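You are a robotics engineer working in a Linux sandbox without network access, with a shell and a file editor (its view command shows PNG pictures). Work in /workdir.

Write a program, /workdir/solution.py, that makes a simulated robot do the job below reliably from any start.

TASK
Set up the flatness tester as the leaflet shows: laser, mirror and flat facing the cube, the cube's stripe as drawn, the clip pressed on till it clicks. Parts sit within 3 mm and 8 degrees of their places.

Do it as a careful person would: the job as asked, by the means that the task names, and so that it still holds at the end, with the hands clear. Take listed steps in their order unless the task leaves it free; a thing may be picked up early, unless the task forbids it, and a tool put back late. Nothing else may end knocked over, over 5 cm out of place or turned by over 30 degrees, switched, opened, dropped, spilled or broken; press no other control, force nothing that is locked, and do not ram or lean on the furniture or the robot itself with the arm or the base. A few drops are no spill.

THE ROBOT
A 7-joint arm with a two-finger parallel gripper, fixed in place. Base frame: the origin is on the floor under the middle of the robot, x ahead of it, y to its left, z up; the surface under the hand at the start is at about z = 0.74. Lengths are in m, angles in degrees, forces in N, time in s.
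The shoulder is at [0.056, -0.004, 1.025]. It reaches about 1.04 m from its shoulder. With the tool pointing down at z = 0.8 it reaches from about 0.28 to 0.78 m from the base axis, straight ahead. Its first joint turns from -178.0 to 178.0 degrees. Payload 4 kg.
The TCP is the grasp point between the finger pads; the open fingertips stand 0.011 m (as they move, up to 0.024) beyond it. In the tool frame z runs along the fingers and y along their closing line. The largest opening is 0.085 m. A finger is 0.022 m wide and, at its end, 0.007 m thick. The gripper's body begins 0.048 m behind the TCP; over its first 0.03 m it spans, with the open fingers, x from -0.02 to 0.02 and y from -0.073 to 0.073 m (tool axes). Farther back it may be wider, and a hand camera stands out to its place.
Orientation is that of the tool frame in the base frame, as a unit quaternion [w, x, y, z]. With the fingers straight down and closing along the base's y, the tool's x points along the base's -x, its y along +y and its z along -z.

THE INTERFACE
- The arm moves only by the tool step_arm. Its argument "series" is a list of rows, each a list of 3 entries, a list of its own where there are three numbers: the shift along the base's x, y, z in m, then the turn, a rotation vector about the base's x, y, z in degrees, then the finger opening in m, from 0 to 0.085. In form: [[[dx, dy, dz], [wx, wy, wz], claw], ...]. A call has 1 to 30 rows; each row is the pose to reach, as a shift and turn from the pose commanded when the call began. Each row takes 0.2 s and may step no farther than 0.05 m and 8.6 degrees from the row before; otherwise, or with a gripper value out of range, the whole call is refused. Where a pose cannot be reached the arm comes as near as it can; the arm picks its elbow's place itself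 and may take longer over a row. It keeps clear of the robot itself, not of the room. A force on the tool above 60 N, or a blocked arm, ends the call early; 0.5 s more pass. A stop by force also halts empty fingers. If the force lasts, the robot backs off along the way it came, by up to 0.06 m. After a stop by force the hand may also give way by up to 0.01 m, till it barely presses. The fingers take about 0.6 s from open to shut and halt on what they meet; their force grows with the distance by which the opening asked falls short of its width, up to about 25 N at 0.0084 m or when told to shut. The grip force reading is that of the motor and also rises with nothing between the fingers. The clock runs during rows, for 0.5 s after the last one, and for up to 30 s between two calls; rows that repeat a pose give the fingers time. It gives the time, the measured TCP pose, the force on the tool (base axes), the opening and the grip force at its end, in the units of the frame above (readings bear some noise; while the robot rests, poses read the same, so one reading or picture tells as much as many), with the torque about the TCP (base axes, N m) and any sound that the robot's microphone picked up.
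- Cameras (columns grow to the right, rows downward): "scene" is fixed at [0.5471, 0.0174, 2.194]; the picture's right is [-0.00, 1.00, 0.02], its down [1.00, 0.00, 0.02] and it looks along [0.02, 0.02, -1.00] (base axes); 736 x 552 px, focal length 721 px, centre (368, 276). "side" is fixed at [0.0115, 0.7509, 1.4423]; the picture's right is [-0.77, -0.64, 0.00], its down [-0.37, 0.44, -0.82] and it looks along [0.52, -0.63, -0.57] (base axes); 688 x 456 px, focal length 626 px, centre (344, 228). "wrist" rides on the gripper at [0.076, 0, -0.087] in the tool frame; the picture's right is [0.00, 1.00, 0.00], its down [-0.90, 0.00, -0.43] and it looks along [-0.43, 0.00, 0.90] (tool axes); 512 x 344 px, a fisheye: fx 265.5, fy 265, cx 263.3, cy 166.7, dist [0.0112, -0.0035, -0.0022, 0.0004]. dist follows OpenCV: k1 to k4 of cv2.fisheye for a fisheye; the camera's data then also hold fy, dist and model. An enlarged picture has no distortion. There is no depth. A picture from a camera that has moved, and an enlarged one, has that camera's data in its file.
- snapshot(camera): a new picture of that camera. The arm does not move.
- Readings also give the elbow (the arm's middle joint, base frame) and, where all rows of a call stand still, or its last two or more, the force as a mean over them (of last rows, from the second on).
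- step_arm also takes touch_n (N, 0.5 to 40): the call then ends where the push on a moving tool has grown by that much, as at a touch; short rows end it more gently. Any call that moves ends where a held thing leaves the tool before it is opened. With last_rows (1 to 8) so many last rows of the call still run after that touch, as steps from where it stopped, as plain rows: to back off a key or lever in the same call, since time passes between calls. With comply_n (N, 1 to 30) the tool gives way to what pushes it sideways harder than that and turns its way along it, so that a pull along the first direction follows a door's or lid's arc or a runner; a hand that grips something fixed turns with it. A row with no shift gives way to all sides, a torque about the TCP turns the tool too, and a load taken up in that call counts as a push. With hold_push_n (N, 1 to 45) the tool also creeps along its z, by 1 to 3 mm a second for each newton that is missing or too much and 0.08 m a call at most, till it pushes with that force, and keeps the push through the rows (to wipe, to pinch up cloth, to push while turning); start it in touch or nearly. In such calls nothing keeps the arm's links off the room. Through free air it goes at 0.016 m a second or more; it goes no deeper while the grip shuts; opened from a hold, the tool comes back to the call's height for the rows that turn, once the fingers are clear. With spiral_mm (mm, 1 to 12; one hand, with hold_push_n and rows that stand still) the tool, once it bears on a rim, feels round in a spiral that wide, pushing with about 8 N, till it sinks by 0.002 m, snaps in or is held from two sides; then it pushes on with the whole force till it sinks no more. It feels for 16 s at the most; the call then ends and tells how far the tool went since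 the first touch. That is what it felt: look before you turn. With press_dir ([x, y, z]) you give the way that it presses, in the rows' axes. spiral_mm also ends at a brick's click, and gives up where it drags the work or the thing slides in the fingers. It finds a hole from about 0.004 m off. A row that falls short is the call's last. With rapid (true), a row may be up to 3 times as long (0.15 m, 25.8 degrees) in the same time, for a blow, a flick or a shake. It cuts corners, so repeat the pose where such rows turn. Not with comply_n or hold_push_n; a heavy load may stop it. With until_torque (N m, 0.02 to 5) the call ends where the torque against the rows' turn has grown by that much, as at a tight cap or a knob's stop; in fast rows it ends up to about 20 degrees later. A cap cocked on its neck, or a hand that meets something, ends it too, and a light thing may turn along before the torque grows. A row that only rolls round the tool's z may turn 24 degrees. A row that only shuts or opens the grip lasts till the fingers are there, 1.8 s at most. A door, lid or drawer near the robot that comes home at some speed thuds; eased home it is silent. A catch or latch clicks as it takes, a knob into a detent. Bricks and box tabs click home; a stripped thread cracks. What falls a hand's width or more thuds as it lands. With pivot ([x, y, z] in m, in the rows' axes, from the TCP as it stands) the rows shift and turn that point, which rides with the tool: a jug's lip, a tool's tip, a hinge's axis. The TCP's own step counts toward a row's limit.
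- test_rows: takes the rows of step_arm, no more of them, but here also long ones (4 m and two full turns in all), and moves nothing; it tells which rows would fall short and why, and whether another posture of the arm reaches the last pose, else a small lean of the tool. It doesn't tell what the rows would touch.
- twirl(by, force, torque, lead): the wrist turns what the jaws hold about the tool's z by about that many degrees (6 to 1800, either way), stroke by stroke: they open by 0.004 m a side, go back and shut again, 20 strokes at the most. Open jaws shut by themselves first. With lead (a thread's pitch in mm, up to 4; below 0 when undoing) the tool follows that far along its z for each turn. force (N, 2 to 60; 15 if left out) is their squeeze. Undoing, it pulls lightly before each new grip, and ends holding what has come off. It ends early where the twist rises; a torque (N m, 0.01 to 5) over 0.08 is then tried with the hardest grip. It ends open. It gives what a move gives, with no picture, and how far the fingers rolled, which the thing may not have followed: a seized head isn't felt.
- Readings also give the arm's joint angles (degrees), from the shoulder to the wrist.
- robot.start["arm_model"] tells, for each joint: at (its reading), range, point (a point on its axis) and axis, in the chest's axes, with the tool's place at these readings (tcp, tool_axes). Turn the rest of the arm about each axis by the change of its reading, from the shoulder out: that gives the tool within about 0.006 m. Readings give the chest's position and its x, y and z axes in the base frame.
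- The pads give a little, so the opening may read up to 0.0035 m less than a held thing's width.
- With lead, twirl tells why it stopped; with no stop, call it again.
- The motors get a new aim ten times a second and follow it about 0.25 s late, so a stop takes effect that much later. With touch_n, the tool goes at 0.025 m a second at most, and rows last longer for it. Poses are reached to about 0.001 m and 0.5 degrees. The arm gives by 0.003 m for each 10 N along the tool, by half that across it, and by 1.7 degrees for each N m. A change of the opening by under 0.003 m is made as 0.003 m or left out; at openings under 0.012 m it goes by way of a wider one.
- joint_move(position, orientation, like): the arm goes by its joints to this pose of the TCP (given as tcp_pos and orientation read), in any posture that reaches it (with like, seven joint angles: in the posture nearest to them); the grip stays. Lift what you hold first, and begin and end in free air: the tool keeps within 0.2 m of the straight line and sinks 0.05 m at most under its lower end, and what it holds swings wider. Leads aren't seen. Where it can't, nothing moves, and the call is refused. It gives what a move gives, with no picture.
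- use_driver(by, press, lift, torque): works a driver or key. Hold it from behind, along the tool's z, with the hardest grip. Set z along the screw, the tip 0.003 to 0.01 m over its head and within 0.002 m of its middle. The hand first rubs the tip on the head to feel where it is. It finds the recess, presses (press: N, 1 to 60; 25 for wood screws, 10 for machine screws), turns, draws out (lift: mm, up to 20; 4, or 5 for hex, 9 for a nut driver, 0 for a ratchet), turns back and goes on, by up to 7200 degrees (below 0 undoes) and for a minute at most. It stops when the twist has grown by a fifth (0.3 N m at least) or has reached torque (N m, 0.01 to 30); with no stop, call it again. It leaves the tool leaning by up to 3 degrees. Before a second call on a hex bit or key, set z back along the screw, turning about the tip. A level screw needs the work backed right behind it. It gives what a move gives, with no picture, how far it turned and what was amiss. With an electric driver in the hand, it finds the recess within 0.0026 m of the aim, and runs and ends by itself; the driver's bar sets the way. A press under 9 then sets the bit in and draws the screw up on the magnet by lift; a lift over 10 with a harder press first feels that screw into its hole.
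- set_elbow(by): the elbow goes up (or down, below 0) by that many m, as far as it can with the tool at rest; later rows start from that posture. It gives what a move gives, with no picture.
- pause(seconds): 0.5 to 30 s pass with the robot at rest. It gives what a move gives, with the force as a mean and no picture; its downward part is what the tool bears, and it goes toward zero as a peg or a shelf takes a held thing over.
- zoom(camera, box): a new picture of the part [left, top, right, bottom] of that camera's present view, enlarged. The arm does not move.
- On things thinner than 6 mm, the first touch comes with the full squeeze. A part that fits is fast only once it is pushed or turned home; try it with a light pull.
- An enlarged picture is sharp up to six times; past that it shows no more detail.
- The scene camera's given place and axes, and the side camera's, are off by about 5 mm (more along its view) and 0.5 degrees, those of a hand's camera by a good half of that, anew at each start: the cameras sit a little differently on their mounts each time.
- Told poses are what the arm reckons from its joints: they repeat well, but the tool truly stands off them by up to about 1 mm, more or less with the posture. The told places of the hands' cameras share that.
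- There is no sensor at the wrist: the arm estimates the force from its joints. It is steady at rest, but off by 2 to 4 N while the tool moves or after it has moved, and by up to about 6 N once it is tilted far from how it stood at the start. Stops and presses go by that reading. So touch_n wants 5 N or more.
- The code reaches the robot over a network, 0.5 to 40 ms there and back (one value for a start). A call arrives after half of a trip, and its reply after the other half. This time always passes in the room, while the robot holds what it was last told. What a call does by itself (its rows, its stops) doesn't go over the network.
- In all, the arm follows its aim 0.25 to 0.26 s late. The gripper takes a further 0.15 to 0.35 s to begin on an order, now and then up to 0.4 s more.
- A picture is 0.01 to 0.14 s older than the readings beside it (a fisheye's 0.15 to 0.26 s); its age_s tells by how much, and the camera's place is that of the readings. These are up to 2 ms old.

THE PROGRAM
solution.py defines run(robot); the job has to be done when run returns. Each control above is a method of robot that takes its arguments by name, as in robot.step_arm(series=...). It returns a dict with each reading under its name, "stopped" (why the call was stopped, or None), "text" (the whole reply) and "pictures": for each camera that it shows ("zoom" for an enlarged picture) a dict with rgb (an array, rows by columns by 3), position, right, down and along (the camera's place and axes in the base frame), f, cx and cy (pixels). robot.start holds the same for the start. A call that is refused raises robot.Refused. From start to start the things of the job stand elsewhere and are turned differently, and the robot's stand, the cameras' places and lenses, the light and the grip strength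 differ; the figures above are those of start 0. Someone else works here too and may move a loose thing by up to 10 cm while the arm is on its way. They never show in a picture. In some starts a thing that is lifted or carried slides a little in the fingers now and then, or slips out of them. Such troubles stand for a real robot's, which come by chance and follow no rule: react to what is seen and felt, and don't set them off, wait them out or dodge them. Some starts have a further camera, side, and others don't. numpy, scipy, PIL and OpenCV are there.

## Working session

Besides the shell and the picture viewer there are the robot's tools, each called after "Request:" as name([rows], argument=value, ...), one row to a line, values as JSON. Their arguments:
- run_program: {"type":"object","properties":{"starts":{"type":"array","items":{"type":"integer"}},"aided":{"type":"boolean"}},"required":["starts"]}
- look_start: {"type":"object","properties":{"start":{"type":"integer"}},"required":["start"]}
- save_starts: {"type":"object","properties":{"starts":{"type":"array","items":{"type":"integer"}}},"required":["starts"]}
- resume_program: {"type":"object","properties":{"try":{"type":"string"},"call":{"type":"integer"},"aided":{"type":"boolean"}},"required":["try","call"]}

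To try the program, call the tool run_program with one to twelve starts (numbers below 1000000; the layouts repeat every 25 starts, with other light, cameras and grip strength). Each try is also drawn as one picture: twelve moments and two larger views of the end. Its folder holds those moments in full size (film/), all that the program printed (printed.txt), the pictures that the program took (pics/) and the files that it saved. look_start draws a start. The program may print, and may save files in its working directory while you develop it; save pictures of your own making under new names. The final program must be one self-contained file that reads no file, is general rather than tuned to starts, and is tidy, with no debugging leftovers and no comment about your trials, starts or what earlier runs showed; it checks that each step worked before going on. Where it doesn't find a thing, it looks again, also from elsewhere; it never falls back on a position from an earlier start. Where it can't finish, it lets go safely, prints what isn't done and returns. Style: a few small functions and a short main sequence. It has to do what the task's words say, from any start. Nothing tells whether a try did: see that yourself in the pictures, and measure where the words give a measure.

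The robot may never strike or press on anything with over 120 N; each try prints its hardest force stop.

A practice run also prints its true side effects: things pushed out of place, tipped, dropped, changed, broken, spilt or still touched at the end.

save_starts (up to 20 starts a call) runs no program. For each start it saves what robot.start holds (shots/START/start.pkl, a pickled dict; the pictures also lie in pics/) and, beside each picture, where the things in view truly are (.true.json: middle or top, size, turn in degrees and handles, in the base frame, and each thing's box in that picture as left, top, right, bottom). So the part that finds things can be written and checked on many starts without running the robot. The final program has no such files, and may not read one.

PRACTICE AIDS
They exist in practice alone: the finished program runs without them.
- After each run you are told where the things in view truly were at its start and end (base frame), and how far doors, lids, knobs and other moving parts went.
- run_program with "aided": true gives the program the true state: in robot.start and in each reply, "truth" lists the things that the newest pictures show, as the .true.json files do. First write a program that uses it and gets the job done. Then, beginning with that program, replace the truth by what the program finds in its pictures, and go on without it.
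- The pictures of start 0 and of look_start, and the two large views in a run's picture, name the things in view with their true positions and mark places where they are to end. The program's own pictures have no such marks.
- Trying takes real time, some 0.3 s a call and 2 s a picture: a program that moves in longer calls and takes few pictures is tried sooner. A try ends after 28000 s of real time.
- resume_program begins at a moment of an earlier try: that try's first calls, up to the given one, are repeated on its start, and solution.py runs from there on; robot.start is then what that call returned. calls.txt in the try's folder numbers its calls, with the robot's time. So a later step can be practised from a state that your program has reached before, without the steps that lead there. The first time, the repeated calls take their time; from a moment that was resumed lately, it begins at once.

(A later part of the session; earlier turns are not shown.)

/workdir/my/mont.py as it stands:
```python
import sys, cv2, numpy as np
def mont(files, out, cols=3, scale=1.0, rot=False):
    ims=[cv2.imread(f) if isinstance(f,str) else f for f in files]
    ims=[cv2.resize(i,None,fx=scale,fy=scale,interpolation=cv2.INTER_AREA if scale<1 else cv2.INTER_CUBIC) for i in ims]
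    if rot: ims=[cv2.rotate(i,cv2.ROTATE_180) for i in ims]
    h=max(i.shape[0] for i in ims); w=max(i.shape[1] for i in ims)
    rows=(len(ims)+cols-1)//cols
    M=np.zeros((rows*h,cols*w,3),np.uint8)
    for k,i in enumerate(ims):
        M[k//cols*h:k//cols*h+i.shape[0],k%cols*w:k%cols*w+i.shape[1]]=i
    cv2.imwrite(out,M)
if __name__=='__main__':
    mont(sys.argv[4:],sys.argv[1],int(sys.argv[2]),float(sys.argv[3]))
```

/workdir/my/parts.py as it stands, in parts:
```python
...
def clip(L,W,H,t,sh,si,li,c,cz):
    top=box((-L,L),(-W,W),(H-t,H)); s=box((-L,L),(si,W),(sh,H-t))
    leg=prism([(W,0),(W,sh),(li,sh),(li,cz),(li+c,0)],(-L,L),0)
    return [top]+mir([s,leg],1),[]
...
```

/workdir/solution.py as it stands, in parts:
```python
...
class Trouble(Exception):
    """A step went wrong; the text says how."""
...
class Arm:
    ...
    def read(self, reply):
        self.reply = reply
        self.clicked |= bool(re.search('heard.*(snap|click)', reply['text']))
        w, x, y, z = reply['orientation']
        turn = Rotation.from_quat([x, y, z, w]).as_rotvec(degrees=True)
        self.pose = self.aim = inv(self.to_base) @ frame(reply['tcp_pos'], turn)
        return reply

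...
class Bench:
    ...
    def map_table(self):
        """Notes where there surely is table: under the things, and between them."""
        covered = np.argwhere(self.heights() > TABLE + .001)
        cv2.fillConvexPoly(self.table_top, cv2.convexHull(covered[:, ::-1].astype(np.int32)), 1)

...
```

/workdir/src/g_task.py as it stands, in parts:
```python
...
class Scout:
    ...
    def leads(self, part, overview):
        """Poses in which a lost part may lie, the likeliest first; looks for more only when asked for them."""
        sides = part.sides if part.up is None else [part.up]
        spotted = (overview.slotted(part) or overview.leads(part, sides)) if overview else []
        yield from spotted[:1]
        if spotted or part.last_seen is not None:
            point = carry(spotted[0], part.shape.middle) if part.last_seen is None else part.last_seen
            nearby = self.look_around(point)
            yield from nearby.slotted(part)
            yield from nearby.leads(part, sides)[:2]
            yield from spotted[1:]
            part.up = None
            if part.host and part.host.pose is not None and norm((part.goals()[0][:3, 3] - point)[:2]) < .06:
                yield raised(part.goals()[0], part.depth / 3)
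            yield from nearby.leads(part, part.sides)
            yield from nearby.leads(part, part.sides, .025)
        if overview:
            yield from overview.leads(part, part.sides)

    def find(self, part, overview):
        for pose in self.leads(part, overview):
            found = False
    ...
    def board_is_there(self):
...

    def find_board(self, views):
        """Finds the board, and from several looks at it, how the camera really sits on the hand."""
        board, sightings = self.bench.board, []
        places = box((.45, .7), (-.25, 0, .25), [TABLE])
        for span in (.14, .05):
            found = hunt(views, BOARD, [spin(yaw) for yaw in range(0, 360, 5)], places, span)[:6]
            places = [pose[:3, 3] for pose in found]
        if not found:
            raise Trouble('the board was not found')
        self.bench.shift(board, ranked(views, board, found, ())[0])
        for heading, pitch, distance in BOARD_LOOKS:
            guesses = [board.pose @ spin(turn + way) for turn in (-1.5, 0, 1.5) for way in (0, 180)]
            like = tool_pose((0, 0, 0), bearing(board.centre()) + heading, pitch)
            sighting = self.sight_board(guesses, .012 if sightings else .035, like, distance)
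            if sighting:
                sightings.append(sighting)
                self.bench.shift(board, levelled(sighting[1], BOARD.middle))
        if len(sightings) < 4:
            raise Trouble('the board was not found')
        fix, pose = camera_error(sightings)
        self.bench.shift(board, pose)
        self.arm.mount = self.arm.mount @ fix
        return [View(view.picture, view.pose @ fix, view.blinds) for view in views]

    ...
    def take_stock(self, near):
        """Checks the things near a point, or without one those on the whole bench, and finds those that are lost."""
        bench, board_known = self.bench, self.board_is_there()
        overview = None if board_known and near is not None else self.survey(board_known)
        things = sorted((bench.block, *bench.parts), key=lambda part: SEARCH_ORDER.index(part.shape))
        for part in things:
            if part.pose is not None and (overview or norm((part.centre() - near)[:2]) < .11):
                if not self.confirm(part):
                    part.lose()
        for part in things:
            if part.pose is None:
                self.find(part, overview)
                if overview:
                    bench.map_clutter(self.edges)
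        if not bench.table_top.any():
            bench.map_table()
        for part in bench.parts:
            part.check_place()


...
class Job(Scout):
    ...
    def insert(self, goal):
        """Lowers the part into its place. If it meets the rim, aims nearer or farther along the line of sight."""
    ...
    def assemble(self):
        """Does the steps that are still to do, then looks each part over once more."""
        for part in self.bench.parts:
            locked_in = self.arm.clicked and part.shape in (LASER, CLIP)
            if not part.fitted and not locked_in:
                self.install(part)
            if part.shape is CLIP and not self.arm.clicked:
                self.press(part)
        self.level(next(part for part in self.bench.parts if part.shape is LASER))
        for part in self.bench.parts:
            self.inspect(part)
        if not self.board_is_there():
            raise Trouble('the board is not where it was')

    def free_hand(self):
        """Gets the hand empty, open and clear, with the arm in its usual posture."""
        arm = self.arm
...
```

View /workdir/my/m1.png

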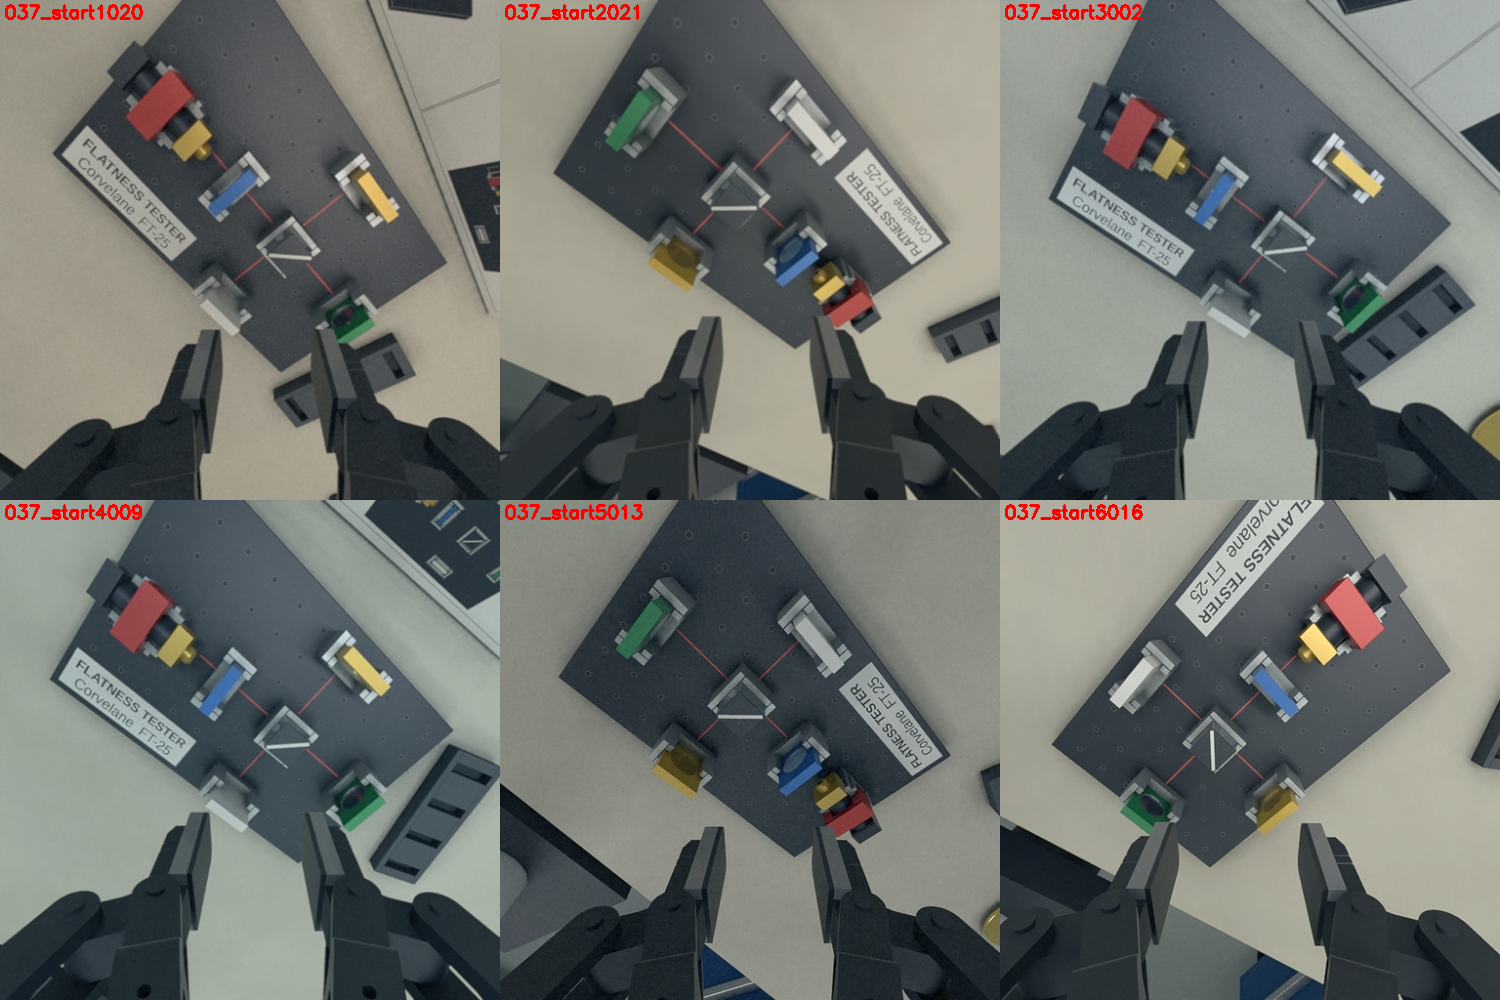

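```bash
cd /workdir; python3 - <<'E'
import sys,glob,cv2,numpy as np
sys.path.insert(0,'/workdir/my')
from mont import mont
fs=sorted(glob.glob('/workdir/runs/037_start2021/pics/*zoom*.png'),key=lambda s:int(s.split('/')[-1].split('_')[0]))
num=lambda f:int(f.split('/')[-1].split('_')[0])
sel=fs[:7]+[f for f in fs if 119<num(f)<140]
ims=[]
for f in sel:
    im=cv2.imread(f); im=np.clip(255*(im/255.)**.75,0,255).astype(np.uint8); im=cv2.resize(im,(300,300),interpolation=cv2.INTER_AREA)
    cv2.putText(im,'%d'%num(f),(4,18),0,.6,(0,0,255),2); ims.append(im)
mont(ims,'/workdir/my/m2.png',4)
E
```

```text
(no output)
```

View /workdir/my/m2.png

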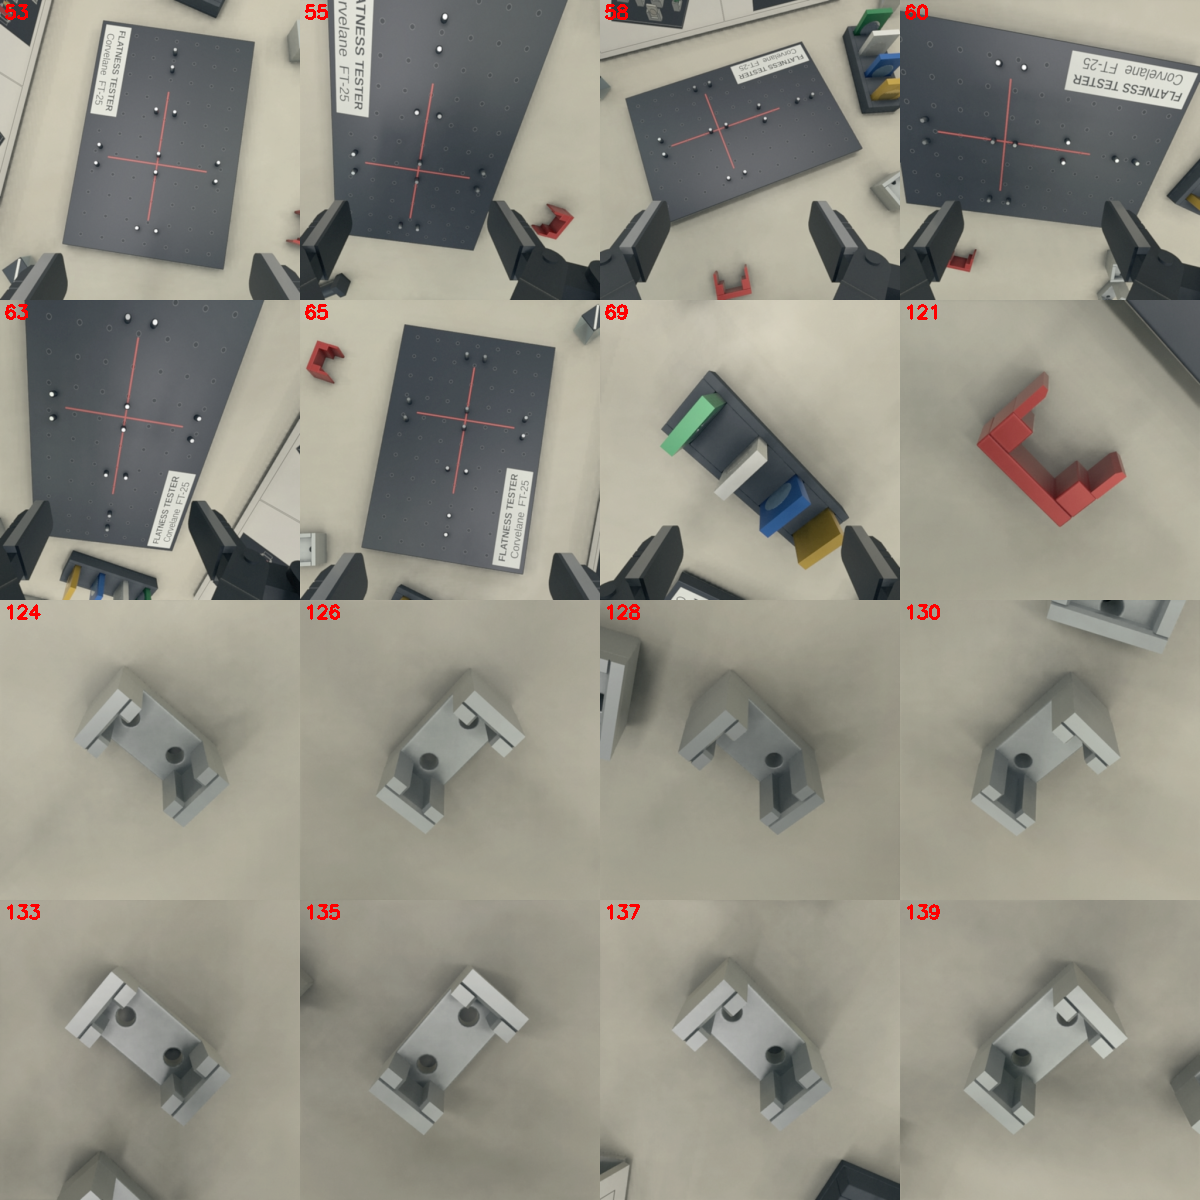

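```bash
cd /workdir; python3 - <<'E'
import sys,glob,cv2,numpy as np
sys.path.insert(0,'/workdir/my')
from mont import mont
fs=sorted(glob.glob('/workdir/runs/037_start2021/pics/*zoom*.png'),key=lambda s:int(s.split('/')[-1].split('_')[0]))
num=lambda f:int(f.split('/')[-1].split('_')[0])
sel=[f for f in fs if num(f)>139][:8]
ims=[]
for f in sel:
    im=cv2.imread(f); im=np.clip(255*(im/255.)**.75,0,255).astype(np.uint8); im=cv2.resize(im,(300,300),interpolation=cv2.INTER_AREA)
    cv2.putText(im,'%d'%num(f),(4,18),0,.6,(0,0,255),2); ims.append(im)
mont(ims,'/workdir/my/m2.png',4)
E
```

```text
(no output)
```

View /workdir/my/m2.png

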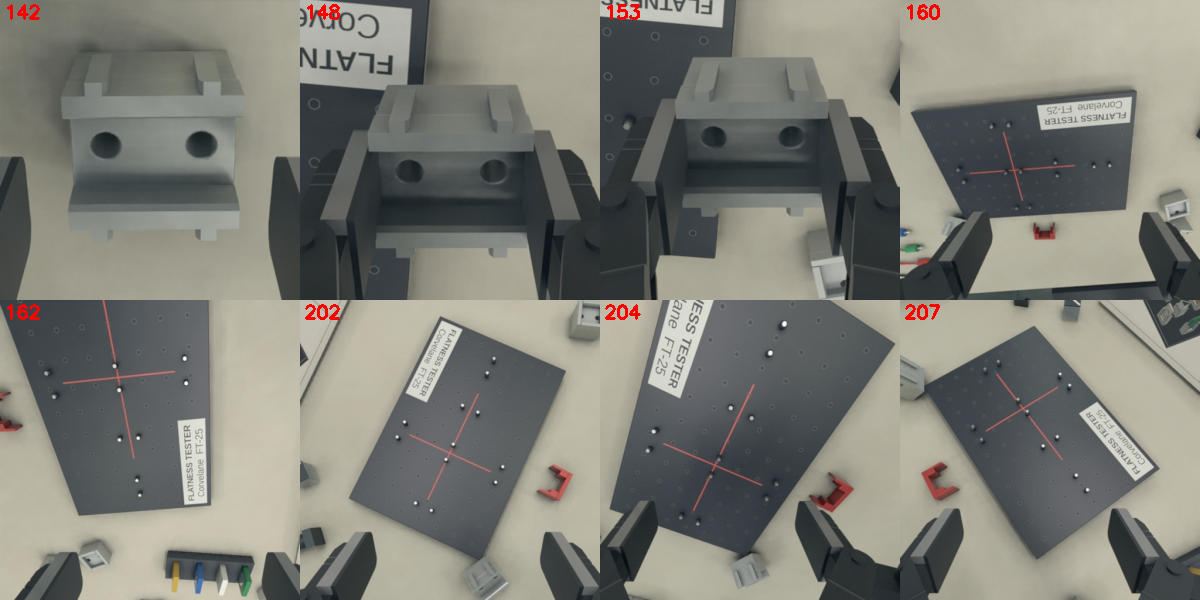

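```bash
cd /workdir; cp -r src src_v6; python3 - <<'E'
p='src/g_task.py'
s=open(p).read()
old="""        if not self.board_is_there():
            raise Trouble('the board is not where it was')

    def free_hand(self):
"""
new="""        self.check_board()

    def free_hand(self):
"""
assert old in s
s=s.replace(old,new)
old="""    def find_board(self, views):
"""
new="""    def check_board(self):
        if not self.board_is_there():
            raise Trouble('the board is not where it was')

    def find_board(self, views):
"""
assert old in s
s=s.replace(old,new)
old="""        if not bench.table_top.any():
            bench.map_table()
"""
new="""        if overview:
            self.check_board()
        if not bench.table_top.any():
            bench.map_table()
"""
assert old in s
s=s.replace(old,new)
open(p,'w').write(s)
E
my/build.sh; awk 'length>120' solution.py; diff -r src_v6 src
```

```text
1644 solution.py
diff -r src_v6/g_task.py src/g_task.py
159a160,163
>     def check_board(self):
>         if not self.board_is_there():
>             raise Trouble('the board is not where it was')
> 
209a214,215
>         if overview:
>             self.check_board()
479,480c485
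<         if not self.board_is_there():
<             raise Trouble('the board is not where it was')
---
>         self.check_board()
```

Request:
run_program(starts=[2021])

```text
start 2021: the program ran to its end; ended at 805 s after 386 calls; force stops 0; side effects: none; picture: runs/038_start2021/film.png
truly, at the start (base frame, m): breadboard middle [0.594, 0.117, 0.752], turned 93.0 degrees; slotted holder middle [0.379, -0.057, 0.757], turned -14.0 degrees; gold flat middle [0.568, -0.089, 0.768], turned -103.0 degrees; slotted holder middle [0.508, -0.197, 0.757], turned -10.0 degrees; blue lens middle [0.605, -0.097, 0.768], turned -103.0 degrees; slotted holder middle [0.74, -0.264, 0.757], turned 151.0 degrees; white screen middle [0.642, -0.106, 0.768], turned -103.0 degrees; slotted holder middle [0.736, -0.192, 0.757], turned 146.0 degrees; green mirror middle [0.679, -0.115, 0.768], turned -103.0 degrees; cube seat middle [0.444, -0.044, 0.753], turned 15.0 degrees; splitter cube middle [0.719, 0.303, 0.752], turned 48.0 degrees; laser cradle middle [0.53, 0.435, 0.756], turned 124.0 degrees; laser middle [0.692, 0.391, 0.752], turned 41.0 degrees; laser clip middle [0.405, 0.185, 0.749], turned 174.0 degrees; slotted block middle [0.624, -0.102, 0.749], turned -103.0 degrees; disk rest middle [0.505, -0.305, 0.752], turned 90.0 degrees
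truly, at the end (base frame, m): breadboard middle [0.594, 0.117, 0.752], turned 93.0 degrees; slotted holder middle [0.663, 0.151, 0.773], turned -87.0 degrees; gold flat middle [0.523, 0.143, 0.789], turned 93.0 degrees; slotted holder middle [0.523, 0.143, 0.773], turned -87.0 degrees; blue lens middle [0.597, 0.084, 0.789], turned 3.0 degrees; slotted holder middle [0.588, 0.225, 0.773], turned -177.0 degrees; white screen middle [0.663, 0.151, 0.789], turned -87.0 degrees; slotted holder middle [0.596, 0.084, 0.773], turned 3.0 degrees; green mirror middle [0.588, 0.226, 0.789], turned 3.0 degrees; cube seat middle [0.592, 0.147, 0.769], turned -88.0 degrees; splitter cube middle [0.593, 0.147, 0.788], turned -88.0 degrees; laser cradle middle [0.6, 0.019, 0.772], turned 93.0 degrees; laser middle [0.6, 0.023, 0.788], turned 93.0 degrees; laser clip middle [0.6, 0.019, 0.79], turned -87.0 degrees; slotted block middle [0.623, -0.101, 0.749], turned -103.0 degrees; leaflet middle [0.869, 0.085, 0.873], turned -90.0 degrees
Looking again: the cradle is not where it was
The flatness tester is set up.
```

Request:
run_program(starts=[7000,8004,9007,10012,11018,12023])

```text
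start 7000: the program ran to its end; ended at 1703 s after 883 calls; force stops 0; side effects: none; picture: runs/039_start7000/film.png
truly, at the start (base frame, m): breadboard middle [0.466, 0.089, 0.752], turned 149.0 degrees; slotted holder middle [0.395, -0.151, 0.757], turned 130.0 degrees; gold flat middle [0.573, -0.115, 0.768], turned -86.0 degrees; slotted holder middle [0.696, 0.024, 0.757], turned 72.0 degrees; blue lens middle [0.61, -0.112, 0.768], turned -86.0 degrees; slotted holder middle [0.556, -0.193, 0.757], turned -87.0 degrees; white screen middle [0.648, -0.11, 0.768], turned -86.0 degrees; slotted holder middle [0.739, -0.191, 0.757], turned -45.0 degrees; green mirror middle [0.686, -0.107, 0.768], turned -86.0 degrees; cube seat middle [0.681, 0.112, 0.753], turned -77.0 degrees; splitter cube middle [0.673, 0.305, 0.752], turned -22.0 degrees; laser cradle middle [0.589, 0.315, 0.756], turned -68.0 degrees; laser middle [0.652, 0.48, 0.752], turned 48.0 degrees; laser clip middle [0.515, 0.318, 0.749], turned 153.0 degrees; slotted block middle [0.629, -0.111, 0.749], turned -86.0 degrees; leaflet middle [0.834, 0.15, 0.873], turned -88.0 degrees
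truly, at the end (base frame, m): breadboard middle [0.466, 0.089, 0.752], turned 149.0 degrees; slotted holder middle [0.395, -0.151, 0.757], turned 130.0 degrees; gold flat middle [0.573, -0.115, 0.768], turned -86.0 degrees; slotted holder middle [0.696, 0.024, 0.757], turned 72.0 degrees; blue lens middle [0.61, -0.112, 0.768], turned -86.0 degrees; slotted holder middle [0.556, -0.193, 0.757], turned -87.0 degrees; white screen middle [0.648, -0.11, 0.768], turned -86.0 degrees; slotted holder middle [0.739, -0.191, 0.757], turned -45.0 degrees; green mirror middle [0.686, -0.107, 0.768], turned -86.0 degrees; cube seat middle [0.441, 0.104, 0.769], turned -31.0 degrees; splitter cube middle [0.44, 0.105, 0.788], turned 149.0 degrees; laser cradle middle [0.55, 0.038, 0.772], turned 148.0 degrees; laser middle [0.588, 0.401, 0.752], turned 64.0 degrees; laser clip middle [0.515, 0.318, 0.749], turned 153.0 degrees; leaflet middle [0.834, 0.15, 0.873], turned -88.0 degrees; slotted block middle [0.629, -0.111, 0.749], turned -86.0 degrees
Looking again: stopped in row 6: the held thing left the tool; the commanded pose is now the measured one
Looking again: there is no room to grip the laser
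Looking again: there is no room to grip the laser
Looking again: there is no room to grip the laser
Looking again: there is no room to grip the laser
Looking again: there is no room to grip the laser
Looking again: there is no room to grip the laser
Looking again: there is no room to grip the laser
Looking again: there is no room to grip the laser
Looking again: there is no room to grip the laser
Looking again: there is no room to grip the laser
Looking again: there is no room to grip the laser
Looking again: there is no room to grip the laser
Looking again: there is no room to grip the laser
Looking again: there is no room to grip the laser
Looking again: there is no room to grip the laser
Looking again: there is no room to grip the laser
Looking again: there is no room to grip the laser
Looking again: there is no room to grip the laser
Looking again: there is no room to grip the laser
Looking again: there is no room to grip the laser
Looking again: there is no room to grip the laser
Looking again: there is no room to grip the laser
Looking again: there is no room to grip the laser
Not done: laser in its place, clip in its place, flat holder in its place, mirror holder in its place, screen holder in its place, lens holder in its place, flat in its place, mirror in its place, screen in its place, lens in its place, clip clicked

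start 8004: the program ran to its end; ended at 820 s after 391 calls; force stops 0; side effects: none; picture: runs/039_start8004/film.png
truly, at the start (base frame, m): breadboard middle [0.509, 0.029, 0.752], turned 174.0 degrees; slotted holder middle [0.782, -0.211, 0.757], turned 46.0 degrees; gold flat middle [0.573, -0.129, 0.768], turned -97.0 degrees; slotted holder middle [0.436, -0.138, 0.757], turned 22.0 degrees; blue lens middle [0.611, -0.133, 0.768], turned -97.0 degrees; slotted holder middle [0.735, 0.088, 0.757], turned 81.0 degrees; white screen middle [0.649, -0.138, 0.768], turned -97.0 degrees; slotted holder middle [0.735, -0.032, 0.757], turned -125.0 degrees; green mirror middle [0.686, -0.142, 0.768], turned -97.0 degrees; cube seat middle [0.41, 0.214, 0.753], turned 110.0 degrees; splitter cube middle [0.759, 0.185, 0.752], turned 67.0 degrees; laser cradle middle [0.68, 0.182, 0.756], turned -126.0 degrees; laser middle [0.609, 0.272, 0.752], turned 108.0 degrees; laser clip middle [0.808, 0.353, 0.749], turned 121.0 degrees; blue plug middle [0.483, 0.413, 0.747], turned 0.0 degrees; slotted block middle [0.63, -0.136, 0.749], turned -97.0 degrees
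truly, at the end (base frame, m): breadboard middle [0.509, 0.029, 0.752], turned 174.0 degrees; slotted holder middle [0.402, 0.04, 0.773], turned -97.0 degrees; gold flat middle [0.471, -0.038, 0.789], turned 174.0 degrees; slotted holder middle [0.542, 0.025, 0.773], turned 83.0 degrees; blue lens middle [0.542, 0.025, 0.789], turned -97.0 degrees; slotted holder middle [0.471, -0.038, 0.773], turned -6.0 degrees; white screen middle [0.488, 0.102, 0.789], turned -6.0 degrees; slotted holder middle [0.487, 0.102, 0.773], turned 174.0 degrees; green mirror middle [0.402, 0.04, 0.789], turned 83.0 degrees; cube seat middle [0.48, 0.032, 0.769], turned 173.0 degrees; splitter cube middle [0.48, 0.032, 0.788], turned 173.0 degrees; laser cradle middle [0.607, 0.018, 0.772], turned -6.0 degrees; laser middle [0.604, 0.019, 0.788], turned 174.0 degrees; laser clip middle [0.607, 0.018, 0.79], turned 174.0 degrees; slotted block middle [0.63, -0.136, 0.749], turned -97.0 degrees; disk rest middle [0.555, -0.355, 0.752], turned 90.0 degrees
Looking again: stopped in row 18: the held thing left the tool; the commanded pose is now the measured one
The flatness tester is set up.

start 9007: the program ran to its end; ended at 1078 s after 551 calls; force stops 0; side effects: none; picture: runs/039_start9007/film.png
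truly, at the start (base frame, m): breadboard middle [0.627, 0.152, 0.752], turned -92.0 degrees; slotted holder middle [0.69, -0.116, 0.757], turned 38.0 degrees; gold flat middle [0.496, -0.04, 0.768], turned -110.0 degrees; slotted holder middle [0.829, -0.085, 0.757], turned 142.0 degrees; blue lens middle [0.532, -0.053, 0.768], turned -110.0 degrees; slotted holder middle [0.369, -0.043, 0.757], turned -179.0 degrees; white screen middle [0.568, -0.066, 0.768], turned -110.0 degrees; slotted holder middle [0.432, 0.068, 0.757], turned 119.0 degrees; green mirror middle [0.604, -0.079, 0.768], turned -110.0 degrees; cube seat middle [0.676, 0.462, 0.753], turned -176.0 degrees; splitter cube middle [0.447, 0.436, 0.752], turned -138.0 degrees; laser cradle middle [0.471, 0.365, 0.756], turned -34.0 degrees; laser middle [0.587, 0.421, 0.752], turned 145.0 degrees; laser clip middle [0.437, 0.16, 0.749], turned -70.0 degrees; green plug middle [0.386, 0.513, 0.747], turned 0.0 degrees; red plug middle [0.339, 0.513, 0.747], turned 0.0 degrees
truly, at the end (base frame, m): breadboard middle [0.627, 0.152, 0.752], turned -92.0 degrees; slotted holder middle [0.696, 0.12, 0.773], turned 88.0 degrees; gold flat middle [0.696, 0.12, 0.789], turned -92.0 degrees; slotted holder middle [0.628, 0.186, 0.773], turned -2.0 degrees; blue lens middle [0.627, 0.186, 0.789], turned 178.0 degrees; slotted holder middle [0.623, 0.044, 0.773], turned 178.0 degrees; white screen middle [0.557, 0.125, 0.789], turned -92.0 degrees; slotted holder middle [0.556, 0.125, 0.773], turned 88.0 degrees; green mirror middle [0.623, 0.044, 0.789], turned 178.0 degrees; cube seat middle [0.626, 0.123, 0.769], turned -92.0 degrees; splitter cube middle [0.626, 0.123, 0.788], turned 88.0 degrees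; laser cradle middle [0.63, 0.25, 0.772], turned -91.0 degrees; laser middle [0.631, 0.247, 0.788], turned -91.0 degrees; laser clip middle [0.63, 0.25, 0.79], turned -91.0 degrees; slotted block middle [0.55, -0.06, 0.749], turned -110.0 degrees; leaflet middle [0.856, 0.169, 0.873], turned -93.0 degrees
Looking again: the clip will not go in
Looking again: stopped in row 8: the held thing left the tool; the commanded pose is now the measured one
The flatness tester is set up.

start 10012: the program ran to its end; ended at 761 s after 394 calls; force stops 0; side effects: none; picture: runs/039_start10012/film.png
truly, at the start (base frame, m): breadboard middle [0.629, -0.017, 0.752], turned -89.0 degrees; slotted holder middle [0.497, -0.21, 0.757], turned 1.0 degrees; gold flat middle [0.575, -0.205, 0.768], turned -94.0 degrees; slotted holder middle [0.369, -0.108, 0.757], turned 108.0 degrees; blue lens middle [0.613, -0.207, 0.768], turned -94.0 degrees; slotted holder middle [0.566, -0.308, 0.757], turned -41.0 degrees; white screen middle [0.651, -0.21, 0.768], turned -94.0 degrees; slotted holder middle [0.446, -0.158, 0.757], turned -13.0 degrees; green mirror middle [0.689, -0.213, 0.768], turned -94.0 degrees; cube seat middle [0.626, 0.318, 0.753], turned 107.0 degrees; splitter cube middle [0.404, -0.001, 0.752], turned 164.0 degrees; laser cradle middle [0.469, -0.061, 0.756], turned -70.0 degrees; laser middle [0.677, 0.223, 0.752], turned -2.0 degrees; laser clip middle [0.498, 0.293, 0.749], turned 18.0 degrees; blue plug middle [0.433, 0.363, 0.747], turned 0.0 degrees; green plug middle [0.386, 0.363, 0.747], turned 0.0 degrees
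truly, at the end (base frame, m): breadboard middle [0.629, -0.017, 0.752], turned -89.0 degrees; slotted holder middle [0.699, -0.045, 0.773], turned 91.0 degrees; gold flat middle [0.7, -0.045, 0.789], turned -89.0 degrees; slotted holder middle [0.56, -0.048, 0.773], turned 91.0 degrees; blue lens middle [0.628, 0.015, 0.789], turned 1.0 degrees; slotted holder middle [0.628, 0.016, 0.773], turned -179.0 degrees; white screen middle [0.56, -0.048, 0.789], turned -89.0 degrees; slotted holder middle [0.631, -0.125, 0.773], turned -179.0 degrees; green mirror middle [0.631, -0.125, 0.789], turned -179.0 degrees; cube seat middle [0.63, -0.047, 0.769], turned 92.0 degrees; splitter cube middle [0.629, -0.046, 0.788], turned 92.0 degrees; laser cradle middle [0.627, 0.081, 0.772], turned -89.0 degrees; laser middle [0.626, 0.078, 0.788], turned -89.0 degrees; laser clip middle [0.627, 0.081, 0.79], turned 91.0 degrees; slotted block middle [0.632, -0.209, 0.749], turned -94.0 degrees; leaflet middle [0.869, -0.015, 0.873], turned -90.0 degrees
The flatness tester is set up.

start 11018: the program ran to its end; ended at 749 s after 371 calls; force stops 0; side effects: none; picture: runs/039_start11018/film.png
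truly, at the start (base frame, m): breadboard middle [0.655, 0.035, 0.752], turned -90.0 degrees; slotted holder middle [0.478, -0.031, 0.757], turned 152.0 degrees; gold flat middle [0.589, -0.16, 0.768], turned -92.0 degrees; slotted holder middle [0.484, -0.113, 0.757], turned -132.0 degrees; blue lens middle [0.627, -0.161, 0.768], turned -92.0 degrees; slotted holder middle [0.688, -0.25, 0.757], turned 18.0 degrees; white screen middle [0.665, -0.163, 0.768], turned -92.0 degrees; slotted holder middle [0.586, -0.249, 0.757], turned -133.0 degrees; green mirror middle [0.703, -0.164, 0.768], turned -92.0 degrees; cube seat middle [0.493, 0.035, 0.753], turned -5.0 degrees; splitter cube middle [0.545, 0.293, 0.752], turned 163.0 degrees; laser cradle middle [0.454, 0.11, 0.756], turned 74.0 degrees; laser middle [0.667, 0.358, 0.752], turned -75.0 degrees; laser clip middle [0.795, 0.203, 0.749], turned 35.0 degrees; red plug middle [0.389, 0.413, 0.747], turned 0.0 degrees; black plug middle [0.342, 0.413, 0.747], turned 0.0 degrees
truly, at the end (base frame, m): breadboard middle [0.655, 0.035, 0.752], turned -90.0 degrees; slotted holder middle [0.655, -0.073, 0.773], turned 180.0 degrees; gold flat middle [0.726, 0.006, 0.789], turned -90.0 degrees; slotted holder middle [0.655, 0.068, 0.773], turned 180.0 degrees; blue lens middle [0.655, 0.069, 0.789], turned 180.0 degrees; slotted holder middle [0.585, 0.005, 0.773], turned -90.0 degrees; white screen middle [0.585, 0.005, 0.789], turned -90.0 degrees; slotted holder middle [0.725, 0.005, 0.773], turned -90.0 degrees; green mirror middle [0.655, -0.073, 0.789], turned 180.0 degrees; cube seat middle [0.655, 0.005, 0.769], turned -90.0 degrees; splitter cube middle [0.655, 0.005, 0.788], turned 89.0 degrees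; laser cradle middle [0.655, 0.133, 0.772], turned 90.0 degrees; laser middle [0.654, 0.131, 0.788], turned -90.0 degrees; laser clip middle [0.655, 0.133, 0.79], turned -90.0 degrees; slotted block middle [0.647, -0.162, 0.749], turned -92.0 degrees; disk rest middle [0.555, -0.355, 0.752], turned 90.0 degrees
The flatness tester is set up.

start 12023: the program ran to its end; ended at 709 s after 354 calls; force stops 0; side effects: none; picture: runs/039_start12023/film.png
truly, at the start (base frame, m): breadboard middle [0.616, 0.222, 0.752], turned -90.0 degrees; slotted holder middle [0.421, 0.069, 0.757], turned -97.0 degrees; gold flat middle [0.616, -0.025, 0.768], turned -63.0 degrees; slotted holder middle [0.854, -0.028, 0.757], turned 3.0 degrees; blue lens middle [0.65, -0.008, 0.768], turned -63.0 degrees; slotted holder middle [0.42, 0.158, 0.757], turned -11.0 degrees; white screen middle [0.684, 0.009, 0.768], turned -63.0 degrees; slotted holder middle [0.405, -0.019, 0.757], turned -49.0 degrees; green mirror middle [0.718, 0.026, 0.768], turned -63.0 degrees; cube seat middle [0.686, 0.422, 0.753], turned -148.0 degrees; splitter cube middle [0.343, 0.321, 0.752], turned 109.0 degrees; laser cradle middle [0.619, 0.442, 0.756], turned -27.0 degrees; laser middle [0.413, 0.254, 0.752], turned -7.0 degrees; laser clip middle [0.478, 0.554, 0.749], turned -173.0 degrees; slotted block middle [0.667, 0.0, 0.749], turned -63.0 degrees; leaflet middle [0.869, 0.235, 0.873], turned -90.0 degrees
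truly, at the end (base frame, m): breadboard middle [0.616, 0.222, 0.752], turned -90.0 degrees; slotted holder middle [0.616, 0.114, 0.773], turned 180.0 degrees; gold flat middle [0.687, 0.191, 0.789], turned -91.0 degrees; slotted holder middle [0.546, 0.193, 0.773], turned -91.0 degrees; blue lens middle [0.616, 0.254, 0.789], turned 0.0 degrees; slotted holder middle [0.686, 0.191, 0.773], turned -91.0 degrees; white screen middle [0.547, 0.192, 0.789], turned -91.0 degrees; slotted holder middle [0.616, 0.255, 0.773], turned 180.0 degrees; green mirror middle [0.616, 0.113, 0.789], turned 180.0 degrees; cube seat middle [0.616, 0.192, 0.769], turned -90.0 degrees; splitter cube middle [0.616, 0.191, 0.788], turned -90.0 degrees; laser cradle middle [0.617, 0.32, 0.772], turned -91.0 degrees; laser middle [0.616, 0.317, 0.788], turned -92.0 degrees; laser clip middle [0.617, 0.32, 0.79], turned -91.0 degrees; slotted block middle [0.667, 0.0, 0.749], turned -63.0 degrees; disk rest middle [0.505, -0.155, 0.752], turned 90.0 degrees
The flatness tester is set up.
```

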